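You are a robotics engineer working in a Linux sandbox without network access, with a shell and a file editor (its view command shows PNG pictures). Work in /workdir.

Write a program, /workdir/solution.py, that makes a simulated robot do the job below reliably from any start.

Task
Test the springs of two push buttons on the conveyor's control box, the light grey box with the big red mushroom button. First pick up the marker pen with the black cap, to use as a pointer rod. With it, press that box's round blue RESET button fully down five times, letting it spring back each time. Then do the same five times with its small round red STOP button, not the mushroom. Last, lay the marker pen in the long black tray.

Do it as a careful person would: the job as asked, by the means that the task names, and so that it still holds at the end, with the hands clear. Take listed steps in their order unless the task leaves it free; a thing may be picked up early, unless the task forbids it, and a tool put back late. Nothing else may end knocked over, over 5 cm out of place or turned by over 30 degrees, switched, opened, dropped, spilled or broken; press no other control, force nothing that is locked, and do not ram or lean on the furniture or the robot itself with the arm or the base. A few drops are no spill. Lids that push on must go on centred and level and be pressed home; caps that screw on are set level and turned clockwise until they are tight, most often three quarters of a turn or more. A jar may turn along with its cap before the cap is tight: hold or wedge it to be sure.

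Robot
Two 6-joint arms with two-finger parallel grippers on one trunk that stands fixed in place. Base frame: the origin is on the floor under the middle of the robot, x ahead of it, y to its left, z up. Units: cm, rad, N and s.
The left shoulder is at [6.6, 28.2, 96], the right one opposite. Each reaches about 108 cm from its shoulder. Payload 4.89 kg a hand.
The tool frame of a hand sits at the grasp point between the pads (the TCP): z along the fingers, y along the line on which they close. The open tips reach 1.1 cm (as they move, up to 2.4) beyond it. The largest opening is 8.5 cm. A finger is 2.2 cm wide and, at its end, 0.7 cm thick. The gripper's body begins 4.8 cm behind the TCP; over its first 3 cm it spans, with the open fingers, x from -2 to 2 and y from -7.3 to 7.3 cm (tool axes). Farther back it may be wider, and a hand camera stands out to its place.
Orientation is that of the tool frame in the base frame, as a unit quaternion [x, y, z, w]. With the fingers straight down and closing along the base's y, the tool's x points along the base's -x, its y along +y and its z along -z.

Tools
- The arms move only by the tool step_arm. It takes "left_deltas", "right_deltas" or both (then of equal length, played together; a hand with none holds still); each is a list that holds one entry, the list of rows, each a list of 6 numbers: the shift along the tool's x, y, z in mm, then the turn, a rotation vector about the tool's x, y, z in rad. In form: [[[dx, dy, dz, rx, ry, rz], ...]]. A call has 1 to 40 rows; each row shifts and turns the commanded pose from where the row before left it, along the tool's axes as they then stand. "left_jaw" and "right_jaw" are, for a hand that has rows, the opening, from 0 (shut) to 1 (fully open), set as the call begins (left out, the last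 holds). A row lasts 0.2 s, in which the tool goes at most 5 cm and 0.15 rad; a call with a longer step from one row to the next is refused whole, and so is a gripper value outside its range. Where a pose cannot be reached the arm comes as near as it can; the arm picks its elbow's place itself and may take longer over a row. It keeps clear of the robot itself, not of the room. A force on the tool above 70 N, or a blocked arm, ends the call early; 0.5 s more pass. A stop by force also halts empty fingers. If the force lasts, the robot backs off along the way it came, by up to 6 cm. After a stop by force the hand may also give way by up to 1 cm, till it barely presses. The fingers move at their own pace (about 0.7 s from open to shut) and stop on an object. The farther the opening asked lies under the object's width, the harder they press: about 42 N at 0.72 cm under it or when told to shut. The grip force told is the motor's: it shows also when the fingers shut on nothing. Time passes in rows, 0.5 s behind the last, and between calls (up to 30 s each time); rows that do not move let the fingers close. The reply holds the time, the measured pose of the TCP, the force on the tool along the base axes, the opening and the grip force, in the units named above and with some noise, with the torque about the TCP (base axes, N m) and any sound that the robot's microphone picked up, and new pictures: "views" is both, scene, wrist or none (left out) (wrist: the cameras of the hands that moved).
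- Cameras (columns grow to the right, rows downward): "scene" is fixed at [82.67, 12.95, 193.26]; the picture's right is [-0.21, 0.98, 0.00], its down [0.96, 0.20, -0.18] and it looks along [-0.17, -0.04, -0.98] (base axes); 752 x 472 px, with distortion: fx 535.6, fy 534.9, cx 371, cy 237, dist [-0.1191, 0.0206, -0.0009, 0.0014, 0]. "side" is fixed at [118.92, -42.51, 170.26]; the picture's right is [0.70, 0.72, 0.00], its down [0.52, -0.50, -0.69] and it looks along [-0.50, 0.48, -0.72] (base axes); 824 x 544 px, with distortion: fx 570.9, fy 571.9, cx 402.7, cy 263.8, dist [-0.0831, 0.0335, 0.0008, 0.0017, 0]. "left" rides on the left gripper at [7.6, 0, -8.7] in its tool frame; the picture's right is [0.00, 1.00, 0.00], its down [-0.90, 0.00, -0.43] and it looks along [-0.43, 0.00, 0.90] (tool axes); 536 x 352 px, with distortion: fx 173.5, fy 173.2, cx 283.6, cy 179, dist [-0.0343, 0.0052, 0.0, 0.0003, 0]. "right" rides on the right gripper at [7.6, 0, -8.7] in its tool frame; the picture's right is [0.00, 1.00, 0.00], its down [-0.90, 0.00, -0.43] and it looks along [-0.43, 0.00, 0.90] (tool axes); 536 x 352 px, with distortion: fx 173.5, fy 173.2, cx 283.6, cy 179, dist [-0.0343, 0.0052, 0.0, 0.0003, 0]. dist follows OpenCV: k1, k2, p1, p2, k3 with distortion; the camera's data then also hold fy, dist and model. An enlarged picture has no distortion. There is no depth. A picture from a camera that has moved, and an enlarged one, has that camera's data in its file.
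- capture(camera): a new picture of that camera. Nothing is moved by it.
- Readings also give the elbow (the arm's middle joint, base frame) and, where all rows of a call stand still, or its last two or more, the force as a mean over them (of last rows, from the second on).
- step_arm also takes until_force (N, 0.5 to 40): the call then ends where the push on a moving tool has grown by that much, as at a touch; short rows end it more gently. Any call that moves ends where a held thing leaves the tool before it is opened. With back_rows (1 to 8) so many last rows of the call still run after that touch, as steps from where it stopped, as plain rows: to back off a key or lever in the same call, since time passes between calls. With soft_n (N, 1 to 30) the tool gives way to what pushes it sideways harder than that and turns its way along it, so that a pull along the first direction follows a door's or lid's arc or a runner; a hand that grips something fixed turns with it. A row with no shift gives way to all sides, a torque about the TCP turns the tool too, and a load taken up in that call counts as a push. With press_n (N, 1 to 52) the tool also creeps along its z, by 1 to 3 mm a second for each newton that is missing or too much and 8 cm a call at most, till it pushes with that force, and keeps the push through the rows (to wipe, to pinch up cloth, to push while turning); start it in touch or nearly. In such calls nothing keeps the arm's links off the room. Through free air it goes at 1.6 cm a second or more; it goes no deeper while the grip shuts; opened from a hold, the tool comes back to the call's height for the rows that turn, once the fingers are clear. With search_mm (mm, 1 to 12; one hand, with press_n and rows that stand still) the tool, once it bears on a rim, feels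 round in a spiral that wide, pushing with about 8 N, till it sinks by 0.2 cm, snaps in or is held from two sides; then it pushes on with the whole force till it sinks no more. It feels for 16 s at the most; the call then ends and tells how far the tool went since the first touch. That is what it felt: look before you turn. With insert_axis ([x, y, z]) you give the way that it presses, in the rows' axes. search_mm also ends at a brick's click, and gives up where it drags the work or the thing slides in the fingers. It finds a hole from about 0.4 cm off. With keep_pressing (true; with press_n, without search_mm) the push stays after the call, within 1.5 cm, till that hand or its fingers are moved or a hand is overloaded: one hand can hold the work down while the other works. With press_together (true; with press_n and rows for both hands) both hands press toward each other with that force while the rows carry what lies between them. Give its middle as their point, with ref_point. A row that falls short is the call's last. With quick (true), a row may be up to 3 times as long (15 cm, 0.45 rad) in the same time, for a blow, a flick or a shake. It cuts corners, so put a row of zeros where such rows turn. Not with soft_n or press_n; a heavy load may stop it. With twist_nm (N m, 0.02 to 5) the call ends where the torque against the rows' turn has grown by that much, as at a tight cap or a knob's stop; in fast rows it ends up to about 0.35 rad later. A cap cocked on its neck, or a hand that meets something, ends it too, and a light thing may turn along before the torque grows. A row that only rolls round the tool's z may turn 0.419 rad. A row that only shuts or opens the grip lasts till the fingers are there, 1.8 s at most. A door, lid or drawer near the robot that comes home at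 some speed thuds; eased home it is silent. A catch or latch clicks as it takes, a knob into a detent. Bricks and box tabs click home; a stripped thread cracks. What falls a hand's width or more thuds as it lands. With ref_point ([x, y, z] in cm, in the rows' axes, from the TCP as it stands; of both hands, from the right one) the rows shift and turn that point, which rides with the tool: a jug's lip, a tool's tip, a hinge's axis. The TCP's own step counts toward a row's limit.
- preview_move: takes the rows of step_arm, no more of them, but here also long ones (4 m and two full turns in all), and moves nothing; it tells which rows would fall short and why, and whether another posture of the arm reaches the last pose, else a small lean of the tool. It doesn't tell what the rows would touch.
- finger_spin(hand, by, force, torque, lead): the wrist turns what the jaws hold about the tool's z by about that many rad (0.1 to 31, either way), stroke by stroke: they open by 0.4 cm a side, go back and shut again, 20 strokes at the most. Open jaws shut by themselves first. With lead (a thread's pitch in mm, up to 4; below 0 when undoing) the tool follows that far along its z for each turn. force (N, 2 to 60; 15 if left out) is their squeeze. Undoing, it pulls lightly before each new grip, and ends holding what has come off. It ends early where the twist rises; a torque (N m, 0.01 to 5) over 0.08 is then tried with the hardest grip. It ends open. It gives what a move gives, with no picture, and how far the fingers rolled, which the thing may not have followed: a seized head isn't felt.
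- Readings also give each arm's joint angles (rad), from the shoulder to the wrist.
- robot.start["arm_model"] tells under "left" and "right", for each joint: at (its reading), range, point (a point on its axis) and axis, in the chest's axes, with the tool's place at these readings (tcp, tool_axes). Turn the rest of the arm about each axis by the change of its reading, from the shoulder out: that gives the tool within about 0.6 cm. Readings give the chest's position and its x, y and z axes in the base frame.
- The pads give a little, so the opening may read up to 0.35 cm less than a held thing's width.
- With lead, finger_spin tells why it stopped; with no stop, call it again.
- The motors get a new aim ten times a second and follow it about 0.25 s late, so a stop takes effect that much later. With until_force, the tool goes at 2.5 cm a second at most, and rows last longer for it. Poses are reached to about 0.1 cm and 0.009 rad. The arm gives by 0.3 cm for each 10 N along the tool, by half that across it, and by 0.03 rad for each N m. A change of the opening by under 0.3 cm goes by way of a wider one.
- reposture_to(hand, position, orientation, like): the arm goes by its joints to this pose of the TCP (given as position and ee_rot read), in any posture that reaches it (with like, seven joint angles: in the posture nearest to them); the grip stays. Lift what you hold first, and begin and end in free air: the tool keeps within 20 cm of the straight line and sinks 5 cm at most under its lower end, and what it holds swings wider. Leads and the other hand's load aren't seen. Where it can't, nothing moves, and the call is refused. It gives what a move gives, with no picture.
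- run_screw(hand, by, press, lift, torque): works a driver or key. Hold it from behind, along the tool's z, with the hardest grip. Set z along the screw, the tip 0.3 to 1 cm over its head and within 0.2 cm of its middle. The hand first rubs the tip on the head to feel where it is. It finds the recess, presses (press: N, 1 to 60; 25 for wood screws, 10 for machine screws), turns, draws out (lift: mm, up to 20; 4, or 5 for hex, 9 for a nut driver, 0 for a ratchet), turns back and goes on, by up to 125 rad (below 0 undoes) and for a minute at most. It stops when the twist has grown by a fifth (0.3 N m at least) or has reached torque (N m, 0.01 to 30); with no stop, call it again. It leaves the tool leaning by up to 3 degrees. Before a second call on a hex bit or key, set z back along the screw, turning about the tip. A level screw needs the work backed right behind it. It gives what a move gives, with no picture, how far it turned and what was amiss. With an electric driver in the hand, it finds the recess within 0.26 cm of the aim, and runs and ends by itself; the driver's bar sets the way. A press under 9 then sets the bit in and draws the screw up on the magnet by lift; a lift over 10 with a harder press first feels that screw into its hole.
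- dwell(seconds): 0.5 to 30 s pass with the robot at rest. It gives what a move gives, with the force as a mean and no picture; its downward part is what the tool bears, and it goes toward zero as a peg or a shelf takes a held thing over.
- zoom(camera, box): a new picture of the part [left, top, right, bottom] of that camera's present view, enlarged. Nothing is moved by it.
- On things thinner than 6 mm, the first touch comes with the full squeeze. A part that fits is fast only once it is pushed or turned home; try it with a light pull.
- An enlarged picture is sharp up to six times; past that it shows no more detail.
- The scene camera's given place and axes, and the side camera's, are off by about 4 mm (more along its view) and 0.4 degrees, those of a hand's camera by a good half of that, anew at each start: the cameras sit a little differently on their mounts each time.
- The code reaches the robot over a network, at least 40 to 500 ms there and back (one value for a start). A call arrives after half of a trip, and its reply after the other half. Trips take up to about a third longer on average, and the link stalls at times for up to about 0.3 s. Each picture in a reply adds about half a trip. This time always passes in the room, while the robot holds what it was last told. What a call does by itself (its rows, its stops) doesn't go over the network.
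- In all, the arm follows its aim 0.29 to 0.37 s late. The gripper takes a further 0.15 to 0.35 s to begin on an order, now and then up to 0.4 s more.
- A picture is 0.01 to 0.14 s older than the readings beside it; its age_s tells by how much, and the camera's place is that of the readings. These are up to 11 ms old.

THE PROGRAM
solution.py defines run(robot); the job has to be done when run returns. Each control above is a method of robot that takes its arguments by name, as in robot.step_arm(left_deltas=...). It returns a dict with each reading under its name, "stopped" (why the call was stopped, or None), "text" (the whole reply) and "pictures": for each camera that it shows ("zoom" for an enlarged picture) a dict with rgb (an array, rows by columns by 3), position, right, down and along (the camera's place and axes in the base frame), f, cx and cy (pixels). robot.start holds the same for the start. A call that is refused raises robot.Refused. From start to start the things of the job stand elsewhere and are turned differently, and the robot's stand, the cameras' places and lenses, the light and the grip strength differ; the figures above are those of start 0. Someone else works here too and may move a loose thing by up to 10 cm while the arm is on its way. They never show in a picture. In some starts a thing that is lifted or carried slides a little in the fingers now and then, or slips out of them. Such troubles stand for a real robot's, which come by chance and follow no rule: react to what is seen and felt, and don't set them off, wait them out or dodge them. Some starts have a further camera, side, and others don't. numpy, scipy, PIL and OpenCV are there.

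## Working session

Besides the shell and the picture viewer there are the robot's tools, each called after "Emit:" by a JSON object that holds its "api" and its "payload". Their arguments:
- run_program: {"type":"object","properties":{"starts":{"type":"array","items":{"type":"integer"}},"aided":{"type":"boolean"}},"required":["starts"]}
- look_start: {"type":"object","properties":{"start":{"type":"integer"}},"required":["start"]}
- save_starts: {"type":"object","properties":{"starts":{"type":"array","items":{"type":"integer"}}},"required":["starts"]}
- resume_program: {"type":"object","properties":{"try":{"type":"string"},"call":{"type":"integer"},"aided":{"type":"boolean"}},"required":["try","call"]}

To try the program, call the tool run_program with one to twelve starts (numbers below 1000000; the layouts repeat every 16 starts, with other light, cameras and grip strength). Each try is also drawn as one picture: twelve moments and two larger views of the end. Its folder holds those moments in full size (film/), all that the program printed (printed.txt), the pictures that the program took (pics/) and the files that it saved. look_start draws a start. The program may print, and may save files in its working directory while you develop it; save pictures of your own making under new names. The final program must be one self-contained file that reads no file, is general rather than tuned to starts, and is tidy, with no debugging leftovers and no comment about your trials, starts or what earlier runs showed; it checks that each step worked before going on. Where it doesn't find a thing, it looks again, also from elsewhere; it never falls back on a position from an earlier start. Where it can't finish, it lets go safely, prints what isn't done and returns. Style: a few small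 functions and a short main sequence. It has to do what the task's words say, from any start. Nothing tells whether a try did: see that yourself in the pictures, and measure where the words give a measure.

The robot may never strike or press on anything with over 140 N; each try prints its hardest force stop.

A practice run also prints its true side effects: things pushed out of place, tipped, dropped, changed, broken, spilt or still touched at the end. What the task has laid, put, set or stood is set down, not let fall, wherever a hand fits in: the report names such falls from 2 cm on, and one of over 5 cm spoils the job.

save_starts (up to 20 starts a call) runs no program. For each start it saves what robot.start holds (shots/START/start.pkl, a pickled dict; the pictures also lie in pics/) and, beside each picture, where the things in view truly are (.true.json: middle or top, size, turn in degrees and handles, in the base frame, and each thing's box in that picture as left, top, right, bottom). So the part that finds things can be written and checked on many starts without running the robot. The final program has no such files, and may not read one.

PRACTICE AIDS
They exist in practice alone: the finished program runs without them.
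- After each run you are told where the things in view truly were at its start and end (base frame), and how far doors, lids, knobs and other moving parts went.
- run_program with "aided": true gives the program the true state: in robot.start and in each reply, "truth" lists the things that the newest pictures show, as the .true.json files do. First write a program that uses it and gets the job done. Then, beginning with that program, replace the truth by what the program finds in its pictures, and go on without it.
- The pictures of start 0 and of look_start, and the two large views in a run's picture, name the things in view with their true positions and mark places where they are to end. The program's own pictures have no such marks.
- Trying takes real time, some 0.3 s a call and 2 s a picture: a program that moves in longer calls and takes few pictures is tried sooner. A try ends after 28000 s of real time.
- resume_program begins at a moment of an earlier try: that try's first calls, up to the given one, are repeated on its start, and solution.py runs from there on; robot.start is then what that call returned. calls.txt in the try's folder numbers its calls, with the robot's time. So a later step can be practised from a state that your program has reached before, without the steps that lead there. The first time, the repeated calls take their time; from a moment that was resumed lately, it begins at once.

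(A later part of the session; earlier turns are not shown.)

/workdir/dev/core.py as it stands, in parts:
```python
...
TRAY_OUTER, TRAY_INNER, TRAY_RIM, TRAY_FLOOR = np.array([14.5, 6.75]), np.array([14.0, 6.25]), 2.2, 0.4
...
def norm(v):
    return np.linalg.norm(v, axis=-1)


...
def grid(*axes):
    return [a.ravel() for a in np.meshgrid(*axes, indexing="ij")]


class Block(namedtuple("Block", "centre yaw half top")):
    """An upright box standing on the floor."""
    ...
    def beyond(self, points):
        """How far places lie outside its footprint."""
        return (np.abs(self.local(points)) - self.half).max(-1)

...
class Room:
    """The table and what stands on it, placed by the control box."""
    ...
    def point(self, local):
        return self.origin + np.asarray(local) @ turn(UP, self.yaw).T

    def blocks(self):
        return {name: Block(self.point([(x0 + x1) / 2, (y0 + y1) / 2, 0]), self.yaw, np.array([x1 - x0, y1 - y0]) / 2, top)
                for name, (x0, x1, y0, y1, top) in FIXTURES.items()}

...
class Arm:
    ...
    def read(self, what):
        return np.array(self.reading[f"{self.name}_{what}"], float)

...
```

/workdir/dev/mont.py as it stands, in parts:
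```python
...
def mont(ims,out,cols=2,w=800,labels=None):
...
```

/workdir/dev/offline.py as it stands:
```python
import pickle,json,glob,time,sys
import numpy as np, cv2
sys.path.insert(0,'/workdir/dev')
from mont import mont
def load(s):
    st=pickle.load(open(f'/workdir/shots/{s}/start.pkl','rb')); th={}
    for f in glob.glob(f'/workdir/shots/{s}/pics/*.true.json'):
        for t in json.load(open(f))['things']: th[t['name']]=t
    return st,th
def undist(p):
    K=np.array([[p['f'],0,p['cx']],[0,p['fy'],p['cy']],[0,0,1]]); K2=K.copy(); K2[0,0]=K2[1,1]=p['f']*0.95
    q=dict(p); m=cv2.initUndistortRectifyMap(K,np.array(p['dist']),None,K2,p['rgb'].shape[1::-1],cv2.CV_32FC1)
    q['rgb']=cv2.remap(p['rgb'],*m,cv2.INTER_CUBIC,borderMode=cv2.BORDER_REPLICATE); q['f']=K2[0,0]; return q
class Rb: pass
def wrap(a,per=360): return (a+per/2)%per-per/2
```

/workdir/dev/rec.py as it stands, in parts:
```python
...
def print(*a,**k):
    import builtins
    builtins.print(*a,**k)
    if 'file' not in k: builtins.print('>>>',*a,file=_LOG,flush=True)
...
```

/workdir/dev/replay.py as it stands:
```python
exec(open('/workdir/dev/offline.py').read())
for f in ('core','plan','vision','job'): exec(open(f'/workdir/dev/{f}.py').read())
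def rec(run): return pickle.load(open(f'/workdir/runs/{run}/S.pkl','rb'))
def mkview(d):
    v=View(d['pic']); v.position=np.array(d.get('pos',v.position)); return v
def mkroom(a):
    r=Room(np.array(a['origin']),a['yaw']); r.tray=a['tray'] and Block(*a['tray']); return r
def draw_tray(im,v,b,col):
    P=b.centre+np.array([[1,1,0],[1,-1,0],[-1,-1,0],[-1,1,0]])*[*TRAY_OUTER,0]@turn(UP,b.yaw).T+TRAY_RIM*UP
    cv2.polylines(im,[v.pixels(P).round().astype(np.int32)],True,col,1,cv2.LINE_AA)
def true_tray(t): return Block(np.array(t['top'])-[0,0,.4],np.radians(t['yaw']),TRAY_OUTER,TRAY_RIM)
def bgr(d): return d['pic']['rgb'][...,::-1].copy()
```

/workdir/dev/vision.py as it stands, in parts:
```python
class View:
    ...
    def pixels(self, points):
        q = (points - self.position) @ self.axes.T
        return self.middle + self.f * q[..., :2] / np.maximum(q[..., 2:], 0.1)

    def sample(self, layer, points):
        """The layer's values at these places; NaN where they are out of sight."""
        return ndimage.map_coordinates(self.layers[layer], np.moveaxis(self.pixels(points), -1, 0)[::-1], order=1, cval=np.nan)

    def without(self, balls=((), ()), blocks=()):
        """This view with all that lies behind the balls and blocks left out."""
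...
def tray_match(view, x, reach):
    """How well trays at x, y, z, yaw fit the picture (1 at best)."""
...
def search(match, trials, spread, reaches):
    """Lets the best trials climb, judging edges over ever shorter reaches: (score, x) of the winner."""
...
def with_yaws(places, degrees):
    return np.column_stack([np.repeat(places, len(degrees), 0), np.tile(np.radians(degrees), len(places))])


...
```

View /workdir/dev/o1.png

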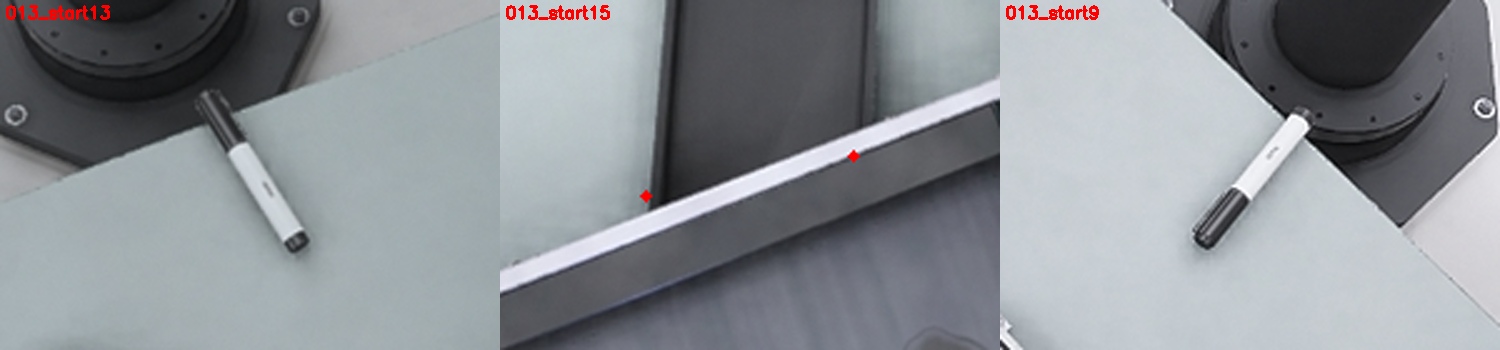

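```bash
cd /workdir; cat > dev/t1.py <<'E'
exec(open('/workdir/dev/replay.py').read())
ims=[];lab=[]
for r,n in (('016_start31',81),('016_start31',100),('016_start30',23),('016_start34',22),('016_start34',23),('016_start35',74)):
    d=[d for d in rec(r) if d['n']==n][0]; v=mkview(d); im=bgr(d)
    if d['fn']=='see_tray':
        draw_tray(im,v,Block(np.array([99.1,-19,92.5]),np.pi/2,TRAY_OUTER,2.2),(0,0,255))
    elif d['cam'] in('scene','side'):
        x,y=v.pixels(np.array(d['truth']['marker pen']['centre'])).astype(int); im=im[max(y-90,0):y+90,max(x-140,0):x+140]
    ims.append(im); lab.append(f'{r} {n}')
mont(ims,'/workdir/dev/o1.png',2,750,lab)
E
python dev/t1.py
```

```text
(no output)
```

View /workdir/dev/o1.png

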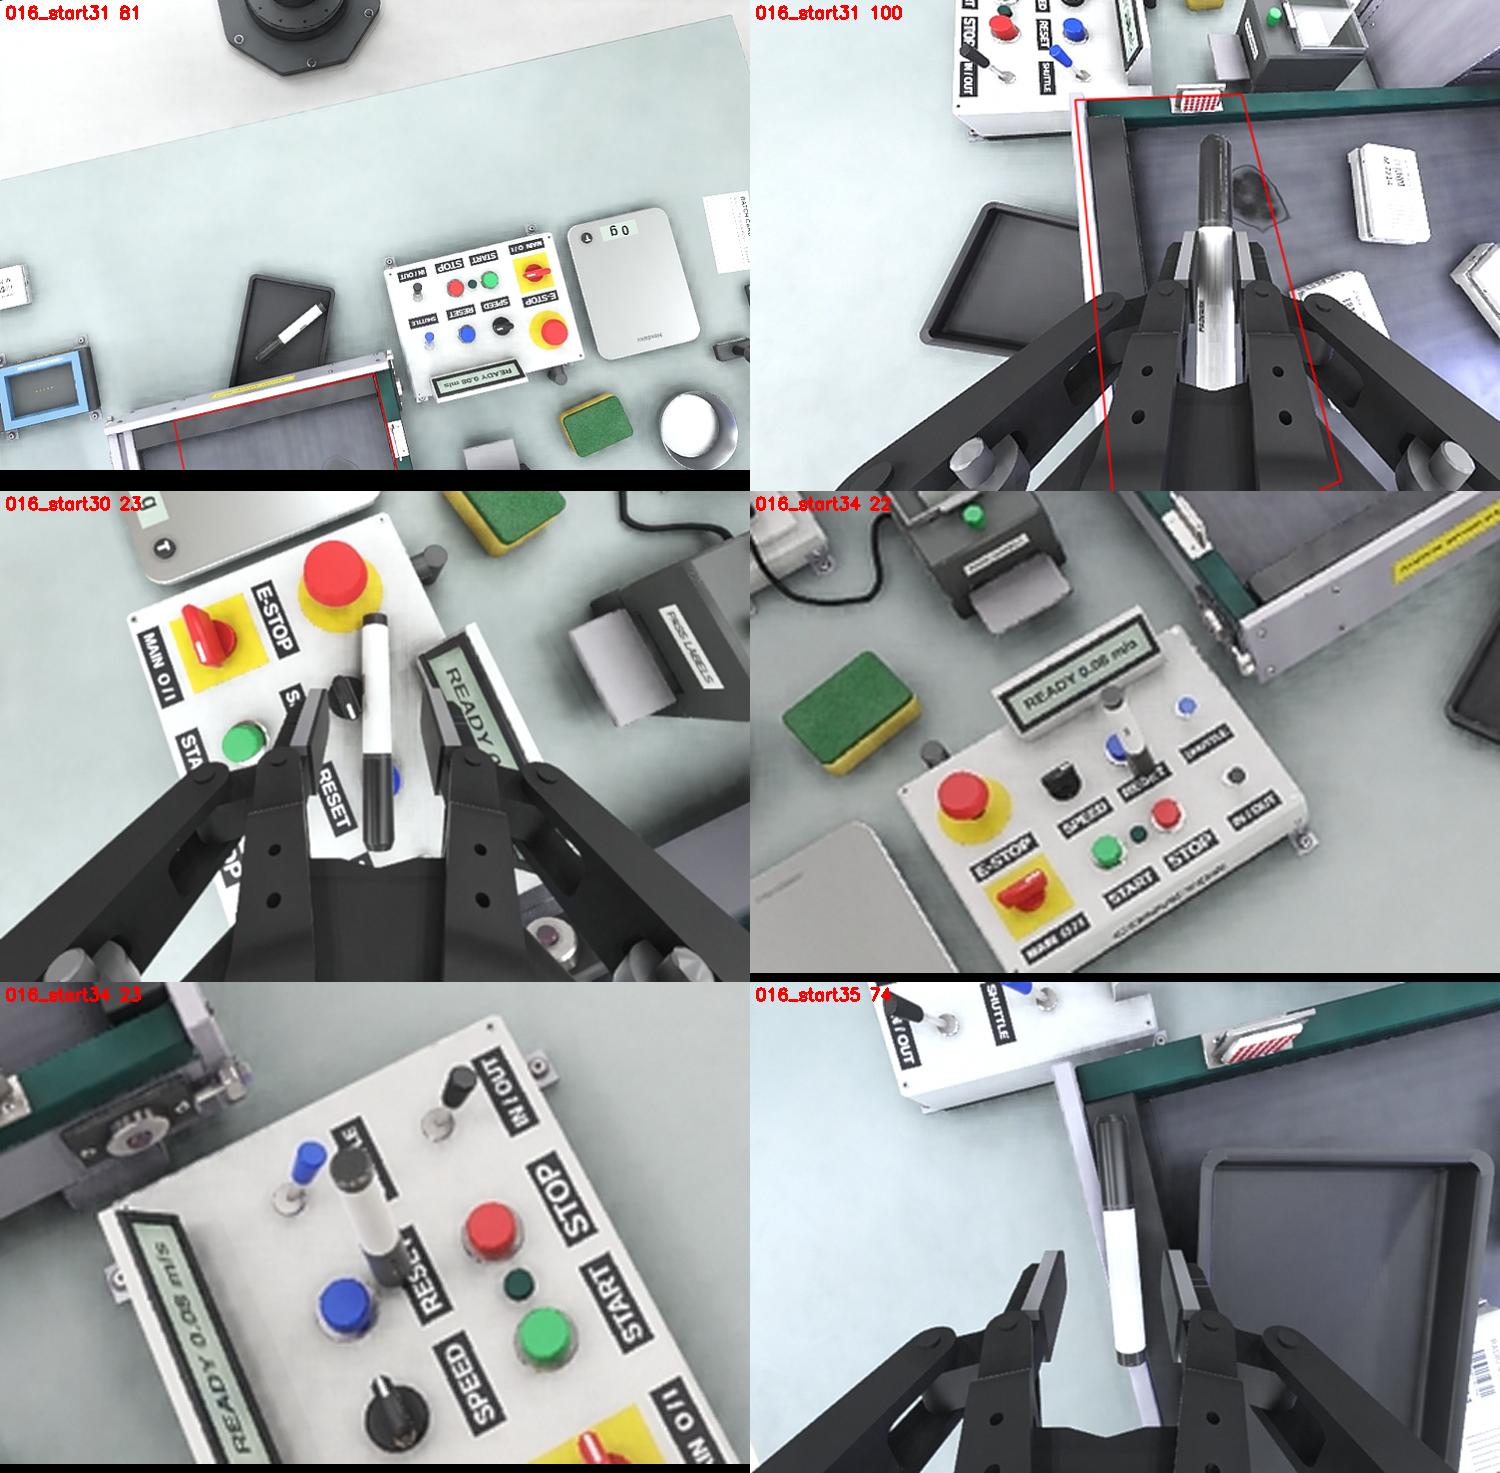

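```bash
cd /workdir; cat > dev/t1.py <<'E'
exec(open('/workdir/dev/replay.py').read())
ims=[];lab=[]
for r,n in (('016_start31',100),('016_start35',74),('016_start34',23),('016_start31',83)):
    d=[d for d in rec(r) if d['n']==n][0]; v=mkview(d); im=cv2.resize(bgr(d),None,fx=2,fy=2,interpolation=cv2.INTER_CUBIC)
    room=Room(np.array(d['truth']['belt stop button']['centre'])-[0,0,6.8],0)
    def line(a,b,col): 
        P=2*v.pixels(room.point([a,b]))+.5; cv2.line(im,*[tuple(q.round().astype(int).tolist()) for q in P],col,1,cv2.LINE_AA)
    for x,col in ((7.4,(0,0,255)),(8.4,(0,255,255)),(12.4,(0,255,0))): line([x,-12,12.9],[x,-54.5,12.9],col)
    for y,col in ((-12,(0,0,255)),(-15,(0,255,255)),(-51,(0,255,255)),(-54.5,(0,0,255))): line([7.4,y,12.9],[40,y,12.9],col)
    if d['cam']=='side':
        x,y=(2*v.pixels(room.point([15,-30,12]))).astype(int); im=im[max(y-300,0):y+300,max(x-450,0):x+450]
    ims.append(im); lab.append(f'{r} {n}')
mont(ims,'/workdir/dev/o1.png',2,800,lab)
E
python dev/t1.py; cat dev/t_tray.py | head -40
```

```text
exec(open('dev/offline.py').read()+open('dev/core.py').read()+open('dev/plan.py').read()+open('dev/vision.py').read())
import os
FULL=float(os.environ.get('FULL',.2)); K=float(os.environ.get('K',1)); NEG=float(os.environ.get('NEG',-1))
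def tray_match(view, x, reach):
    along, across = np.linspace(-0.88, 0.88, 10), np.linspace(-0.75, 0.75, 6)
    rim = np.array([(a, s, 0, s) for a in along for s in (-1, 1)] + [(s, a, s, 0) for a in across for s in (-1, 1)])
    R = np.swapaxes(turn(UP, x[:, 3]), 1, 2)[:, :2]
    points, normals = x[:, None, :3] + rim[:, :2] * TRAY_OUTER @ R, rim[:, 2:] @ R

    def grey(inward, height):
        return view.sample("grey", points - inward * normals + height * UP)

    inside, outside = outline_step(view, "cool", points, normals, TRAY_RIM, reach)
    floor = grey(2.2, TRAY_FLOOR)
    fit = 0.6*contrast(outside, inside, FULL) - 3 * np.maximum(inside - 0.6, 0)
    if reach < 0.8:
        wall = np.minimum(grey(0.65, 1.4), grey(0, 1.4))
        fit += 0.4*np.nan_to_num(contrast(np.minimum(grey(0.2, TRAY_RIM), floor), wall, 0.1))
    rough = np.abs(np.log(floor[:,2:]/floor[:,:-2]))
    return np.nansum(fit, -1) / (0.8 * np.isfinite(fit).sum(-1) + 0.2 * len(rim)) - 2 * seen_mean(np.clip(floor - 0.6, 0, 0.25)) - float(os.environ.get('R',1))*seen_mean(np.clip(rough-.08,0,.5))
def contrast(bright, dark, full):
    return np.tanh((bright - dark) / (bright + dark) / full)
def search(match, trials, spread, reaches, tries=0):
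    random = np.random.default_rng(0)
    def scores(x, reach):
        return np.concatenate([match(part, reach) for part in np.array_split(x, len(x) // 3000 + 1)])
    x = trials[np.argsort(-scores(trials, reaches[0]))[:300]]
    for shrink, reach in zip(np.geomspace(1, 0.3, 6), np.geomspace(*reaches, 6)):
        family = x[:, None] + np.pad(random.normal(size=(len(x), 30, len(spread))), ((0, 0), (1, 0), (0, 0))) * spread * shrink
        score = scores(np.concatenate(family), reach).reshape(len(x), -1)
        x = family[np.arange(len(x)), score.argmax(1)][np.argsort(-score.max(1))[:int(len(x)*.6) + 1]]
    return refine(match, x[0], np.array(spread) * 0.3, (reaches[1], reaches[1]))
def mk(pic):
    v=View(pic); rgb=pic['rgb'].astype(np.float32)+8
    c=np.maximum(rgb[...,2]*(1+K)-K*rgb[...,0],rgb.mean(-1)*.7); v.layers['cool']=c/np.percentile(c,90); return v
def test(tag,v,th):
    o=np.array(th['belt stop button']['centre'])-[0,0,6.8]
    room=Room(o,0.); B=room.blocks()
    t0=time.time(); res=[]; t=th['black parts tray']; bad=[]
    for z,vv in ((0,v.without(blocks=B)),(12.9,v)):
```

View /workdir/dev/o1.png

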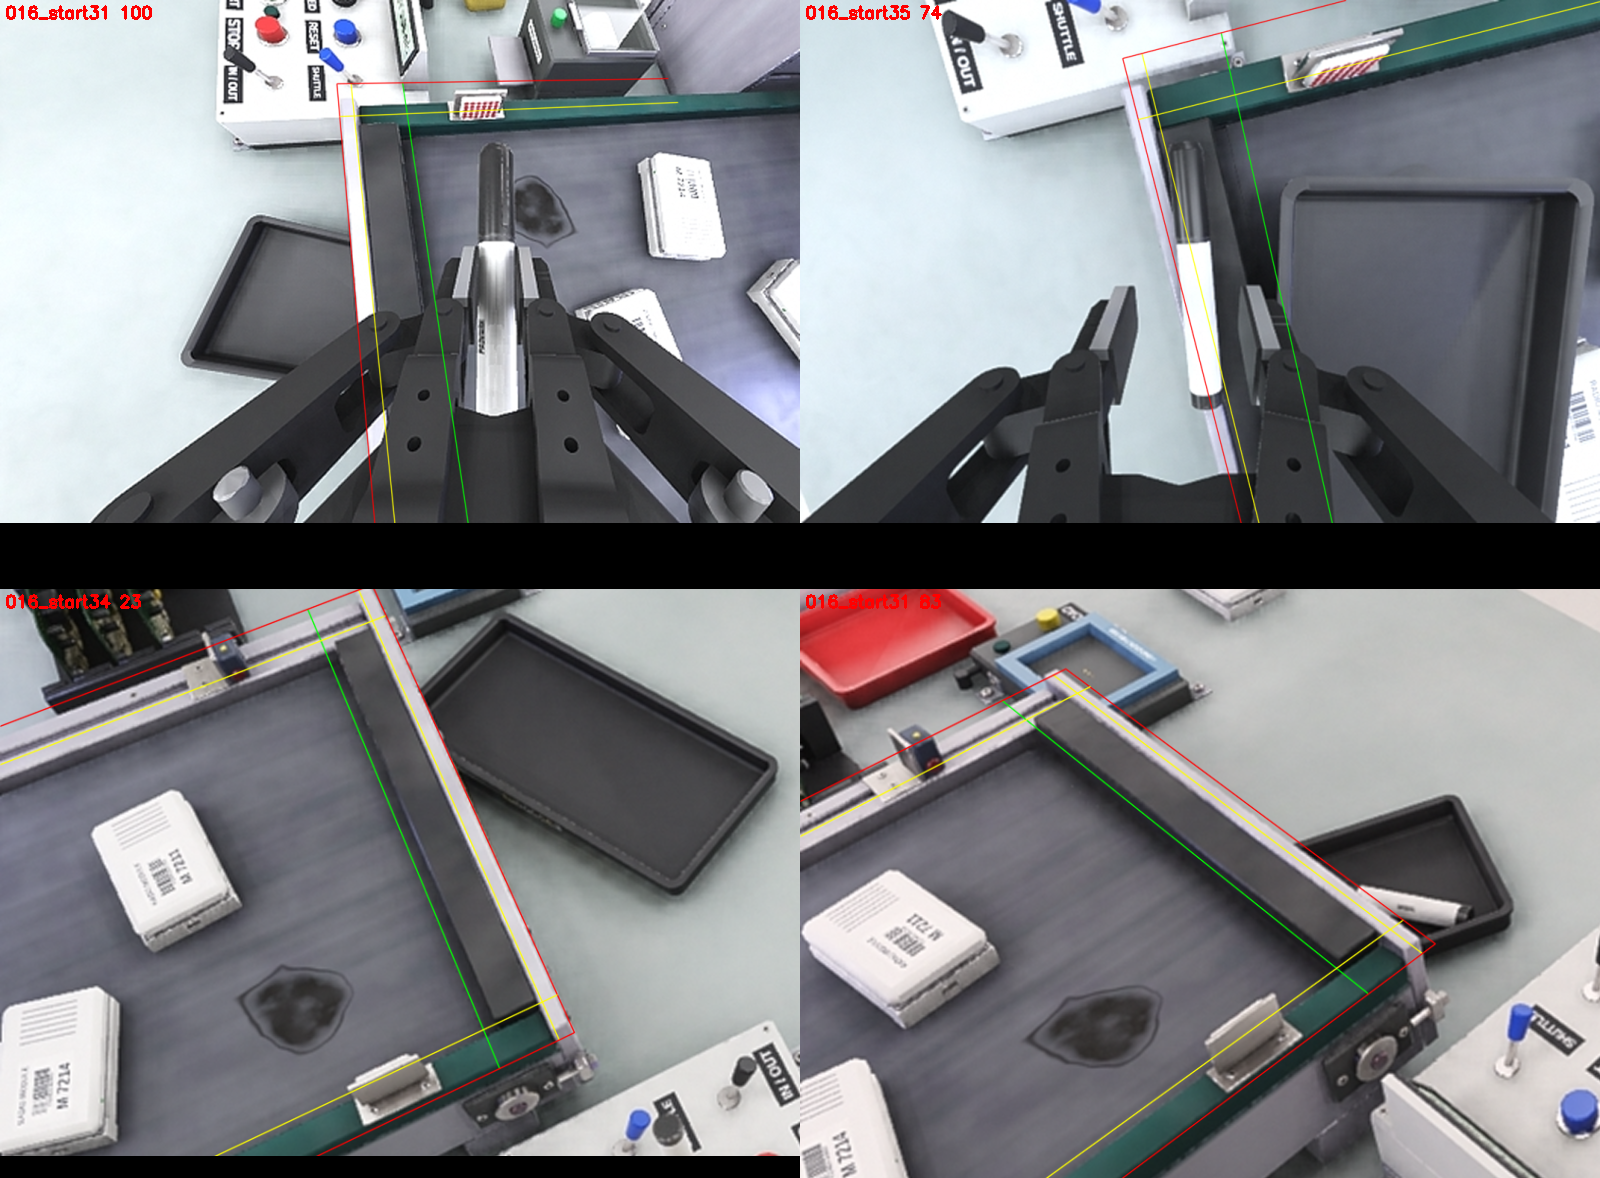

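```bash
cd /workdir; cat > dev/mk_trays.py <<'E'
exec(open('/workdir/dev/replay.py').read())
import os
T=[]
for p in sorted(glob.glob('/workdir/runs/01[2-9]_start*')):
    r=os.path.basename(p); S=rec(r); sc=[d for d in S if d['fn']=='see_tray' and d['cam']=='scene']
    sd=[dict(d,args=d['args'][:1]) for d in S if d['cam']=='side' and d['fn']=='see_pen'][:1]
    for d in sc[-1:]+sd+(sc[1:2] if r=='016_start31' else []): T.append((r,d))
for s in (3,19,35,51,67,9,25,41,57,73,15,31,47,63,79):
    st,th=load(s)
    if 'belt stop button' not in th or 'black parts tray' not in th: continue
    for cam in ('scene','side'):
        if cam in st['pictures']:
            T.append((f'shot{s}',dict(n=0,cam=cam,pic=undist(st['pictures'][cam]),truth=th,args=[dict(origin=np.array(th['belt stop button']['centre'])-[0,0,6.8],yaw=0.,tray=None)])))
pickle.dump(T,open('/workdir/dev/trays.pkl','wb')); print(len(T))
E
python dev/mk_trays.py; cat > dev/t10.py <<'E'
exec(open('/workdir/dev/replay.py').read())
T=pickle.load(open('/workdir/dev/trays.pkl','rb')); var=sys.argv[1]
if os.path.exists('/workdir/dev/var.py') if (os:=__import__('os')) else 0: exec(open('/workdir/dev/var.py').read())
def blk(room,x0,x1,y0,y1,top): return Block(room.point([(x0+x1)/2,(y0+y1)/2,0]),room.yaw,np.array([x1-x0,y1-y0])/2,top)
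out=[]
for r,d in T:
    v=mkview(d); room=mkroom(d['args'][0]); t=true_tray(d['truth']['black parts tray']); top=t.centre[2]>85
    strips=[blk(room,6.8,9,-55,-11.5,12.9),blk(room,6.8,70,-15.5,-11.5,12.0),blk(room,6.8,70,-55,-50.5,12.9)] if 'm' in var else []
    up=v.without(blocks=strips); low=v.without(blocks=room.blocks().values())
    x0=np.array([*t.centre[:2],room.table+12.9*top,t.yaw])
    st=search(partial(tray_match,up if top else low),x0[None]+np.random.default_rng(0).normal(size=(40,4))*[.7,.7,0,.02],[.6,.6,0,.05],(1,.3))
    places=room.point(np.stack(grid(np.arange(-34,44,1.5),np.arange(-62,26,1.5),[12.9]),-1))
    places=places[(room.blocks()['conveyor'].beyond(places)<2)&~(up.sample('cool',places)>.8)]
    def m(x,reach): return tray_match(up,x,reach)-top*((norm(x[:,:2]-t.centre[:2])<3)&(np.abs(np.sin(x[:,3]-t.yaw))<.2))
    sf=search(m,with_yaws(places,np.arange(0,180,7.5)),[.6,.6,0,.05],(1,.3))
    out.append((st[0]-sf[0],f"{r} {d['cam']} top={top} true {st[0]:.2f} false {sf[0]:.2f} {(sf[1][:2]-room.origin[:2]).round()} {np.degrees(sf[1][3]):.0f}"))
for _,l in sorted(out)[:14]: print(l)
print(var,'max false',max(float(l.split()[6]) for _,l in out),'min true',min(float(l.split()[4]) for _,l in out))
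E
(python dev/t10.py base > /tmp/a.txt &  python dev/t10.py m > /tmp/b.txt; wait); cat /tmp/a.txt /tmp/b.txt
```

```text
75
016_start31 scene top=False true 0.47 false 0.54 [ 15. -30.] 90
shot79 side top=False true 0.48 false 0.52 [ 20. -32.] 91
shot15 side top=False true 0.47 false 0.48 [ 20. -34.] 90
016_start31 scene top=False true 0.55 false 0.53 [ 15. -30.] 90
shot63 side top=False true 0.52 false 0.45 [ 19. -32.] 91
shot31 scene top=False true 0.52 false 0.43 [ 16. -30.] 90
shot63 scene top=False true 0.53 false 0.42 [ 16. -30.] 90
014_start12 scene top=False true 0.53 false 0.42 [ 15. -30.] 89
013_start15 scene top=False true 0.55 false 0.44 [ 18. -30.] 90
shot67 scene top=True true 0.40 false 0.29 [ 19. -30.] 90
013_start7 scene top=False true 0.60 false 0.48 [ 15. -30.] 90
shot19 scene top=True true 0.43 false 0.31 [ 16. -30.] 90
shot35 scene top=True true 0.42 false 0.29 [ 16. -35.] 89
012_start3 scene top=True true 0.43 false 0.28 [ 15. -30.] 90
base max false 0.55 min true 0.4
shot67 side top=True true 0.23 false 0.24 [ 18. -39.] 77
015_start19 scene top=True true 0.35 false 0.35 [ 18. -35.] 88
shot35 side top=True true 0.33 false 0.30 [ 15. -40.] 74
shot35 scene top=True true 0.35 false 0.31 [ 18. -35.] 90
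shot67 scene top=True true 0.27 false 0.22 [ 19. -36.] 89
shot51 side top=True true 0.26 false 0.20 [ 18. -44.] 95
shot19 scene top=True true 0.33 false 0.27 [ 18. -35.] 89
shot25 side top=True true 0.45 false 0.36 [ 20. -33.] 169
shot19 side top=True true 0.31 false 0.20 [ 28. -45.] 35
shot63 scene top=False true 0.53 false 0.41 [ 19. -31.] 90
shot57 side top=True true 0.38 false 0.25 [ 25. -46.] 77
016_start35 scene top=True true 0.43 false 0.31 [ 18. -35.] 88
014_start3 scene top=True true 0.37 false 0.22 [ 18. -32.] 76
shot3 side top=True true 0.38 false 0.23 [ 21. -43.] 103
m max false 0.48 min true 0.23
```

```bash
cd /workdir; cat > dev/t11.py <<'E'
exec(open('/workdir/dev/replay.py').read())
T=pickle.load(open('/workdir/dev/trays.pkl','rb'))[int(sys.argv[1])::2]
for r,d in T:
    v=mkview(d); room=mkroom(d['args'][0]); t=true_tray(d['truth']['black parts tray']); top=t.centre[2]>85
    low=v.without(blocks=room.blocks().values()); lm=low if top else v.without(blocks=[*room.blocks().values(),t._replace(half=t.half+1)])
    x0=np.array([*t.centre[:2],room.table+12.9*top,t.yaw])
    st=search(partial(tray_match,v if top else low),x0[None]+np.random.default_rng(0).normal(size=(40,4))*[.7,.7,0,.02],[.6,.6,0,.05],(1,.3))
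    places=room.point(np.stack(grid(np.arange(-34,44,1.5),np.arange(-62,26,1.5),[0]),-1))
    places=places[(room.blocks()['conveyor'].beyond(places)>-6)&~(lm.sample('cool',places)>.8)]
    sf=search(partial(tray_match,lm),with_yaws(places,np.arange(0,180,7.5)),[.6,.6,0,.05],(1,.3))
    print(f"{r} {d['cam']} top={top} true {st[0]:.2f} lowfalse {sf[0]:.2f} {(sf[1][:2]-room.origin[:2]).round()} {np.degrees(sf[1][3]):.0f}")
E
(python dev/t11.py 0 > /tmp/a.txt &  python dev/t11.py 1 > /tmp/b.txt; wait); cat /tmp/a.txt /tmp/b.txt > /tmp/c.txt; grep top=True /tmp/c.txt | sort -k7,7nr | head -12; echo; grep top=False /tmp/c.txt | sort -k7,7nr | head -5; echo;  grep top=False /tmp/c.txt | sort -k5,5n | head -8;  grep top=True /tmp/c.txt | sort -k5,5n | head -5
```

```text
shot25 side top=True true 0.66 lowfalse 0.37 [  8. -17.] 81
shot9 side top=True true 0.59 lowfalse 0.31 [ 23. -49.] -0
shot41 side top=True true 0.74 lowfalse 0.30 [  8. -36.] 78
shot57 scene top=True true 0.68 lowfalse 0.29 [ 11. -29.] 76
013_start9 scene top=True true 0.71 lowfalse 0.28 [ 12. -34.] 79
shot25 scene top=True true 0.58 lowfalse 0.28 [ 12. -31.] 77
shot73 side top=True true 0.60 lowfalse 0.27 [ 13. -36.] 172
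015_start25 scene top=True true 0.66 lowfalse 0.26 [ 12. -31.] 76
shot41 scene top=True true 0.62 lowfalse 0.26 [ 12. -26.] 81
shot57 side top=True true 0.55 lowfalse 0.24 [  9. -50.] -7
shot9 scene top=True true 0.67 lowfalse 0.24 [ 12. -34.] 78
shot19 side top=True true 0.53 lowfalse 0.23 [37. -2.] 92

shot15 scene top=False true 0.52 lowfalse 0.28 [44. -1.] 0
015_start16 scene top=False true 0.71 lowfalse 0.24 [44.  0.] 180
016_start34 scene top=False true 0.60 lowfalse 0.24 [ 34. -54.] 70
016_start34 side top=False true 0.71 lowfalse 0.24 [ 35. -62.] 51
012_start5 scene top=False true 0.70 lowfalse 0.23 [ 26. -52.] 87

016_start31 scene top=False true 0.47 lowfalse 0.10 [ 6. 20.] 115
shot15 side top=False true 0.47 lowfalse 0.08 [16. -2.] 92
shot79 scene top=False true 0.47 lowfalse 0.22 [ 27. -53.] 87
015_start24 scene top=False true 0.48 lowfalse 0.23 [ 29. -53.] 91
shot79 side top=False true 0.48 lowfalse 0.13 [42. -2.] 152
shot15 scene top=False true 0.52 lowfalse 0.28 [44. -1.] 0
shot31 scene top=False true 0.52 lowfalse 0.08 [ 12. -24.] 64
shot31 side top=False true 0.52 lowfalse 0.08 [ 9. 11.] 182
shot67 scene top=True true 0.40 lowfalse 0.05 [ 42. -11.] 1
shot35 scene top=True true 0.42 lowfalse 0.17 [ 37. -54.] 41
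012_start3 scene top=True true 0.43 lowfalse 0.14 [ 36. -18.] 90
014_start3 scene top=True true 0.43 lowfalse 0.13 [ 39. -19.] 98
shot19 scene top=True true 0.43 lowfalse 0.20 [ 28. -53.] 58
```

```bash
cd /workdir; ls; ls dev; wc -l dev/core.py dev/plan.py dev/vision.py dev/job.py; cat dev/build.sh
```

```text
__pycache__
dev
pics
runs
shots
solution.py
start0
summ.py
aided.py
base.py
build.sh
core.py
exp2.py
gather.py
grips.pkl
job.py
m1.py
m2.py
mk_trays.py
mont.py
o1.png
offline.py
pens.pkl
plan.py
rec.py
replay.py
sumlog.py
t1.py
t10.py
t11.py
t2.py
t3.py
t4.py
t5.py
t6.py
t7.py
t8.py
t9.py
t_plan.py
t_re.py
t_tray.py
t_vis.py
trays.pkl
vision.py
vision_old.py
  303 dev/core.py
   73 dev/plan.py
  246 dev/vision.py
  234 dev/job.py
  856 total
cd /workdir/dev; if [ "$1" = final ]; then cat core.py plan.py vision.py job.py > ../solution.py; else cat core.py plan.py vision.py job.py rec.py > ../solution.py; fi
if [ "$1" = inject ]; then sed -i "s/^_INJECT=\[\]/_INJECT='$2'.split(',')/" ../solution.py; fi
python -m py_compile ../solution.py && wc -l ../solution.py
```

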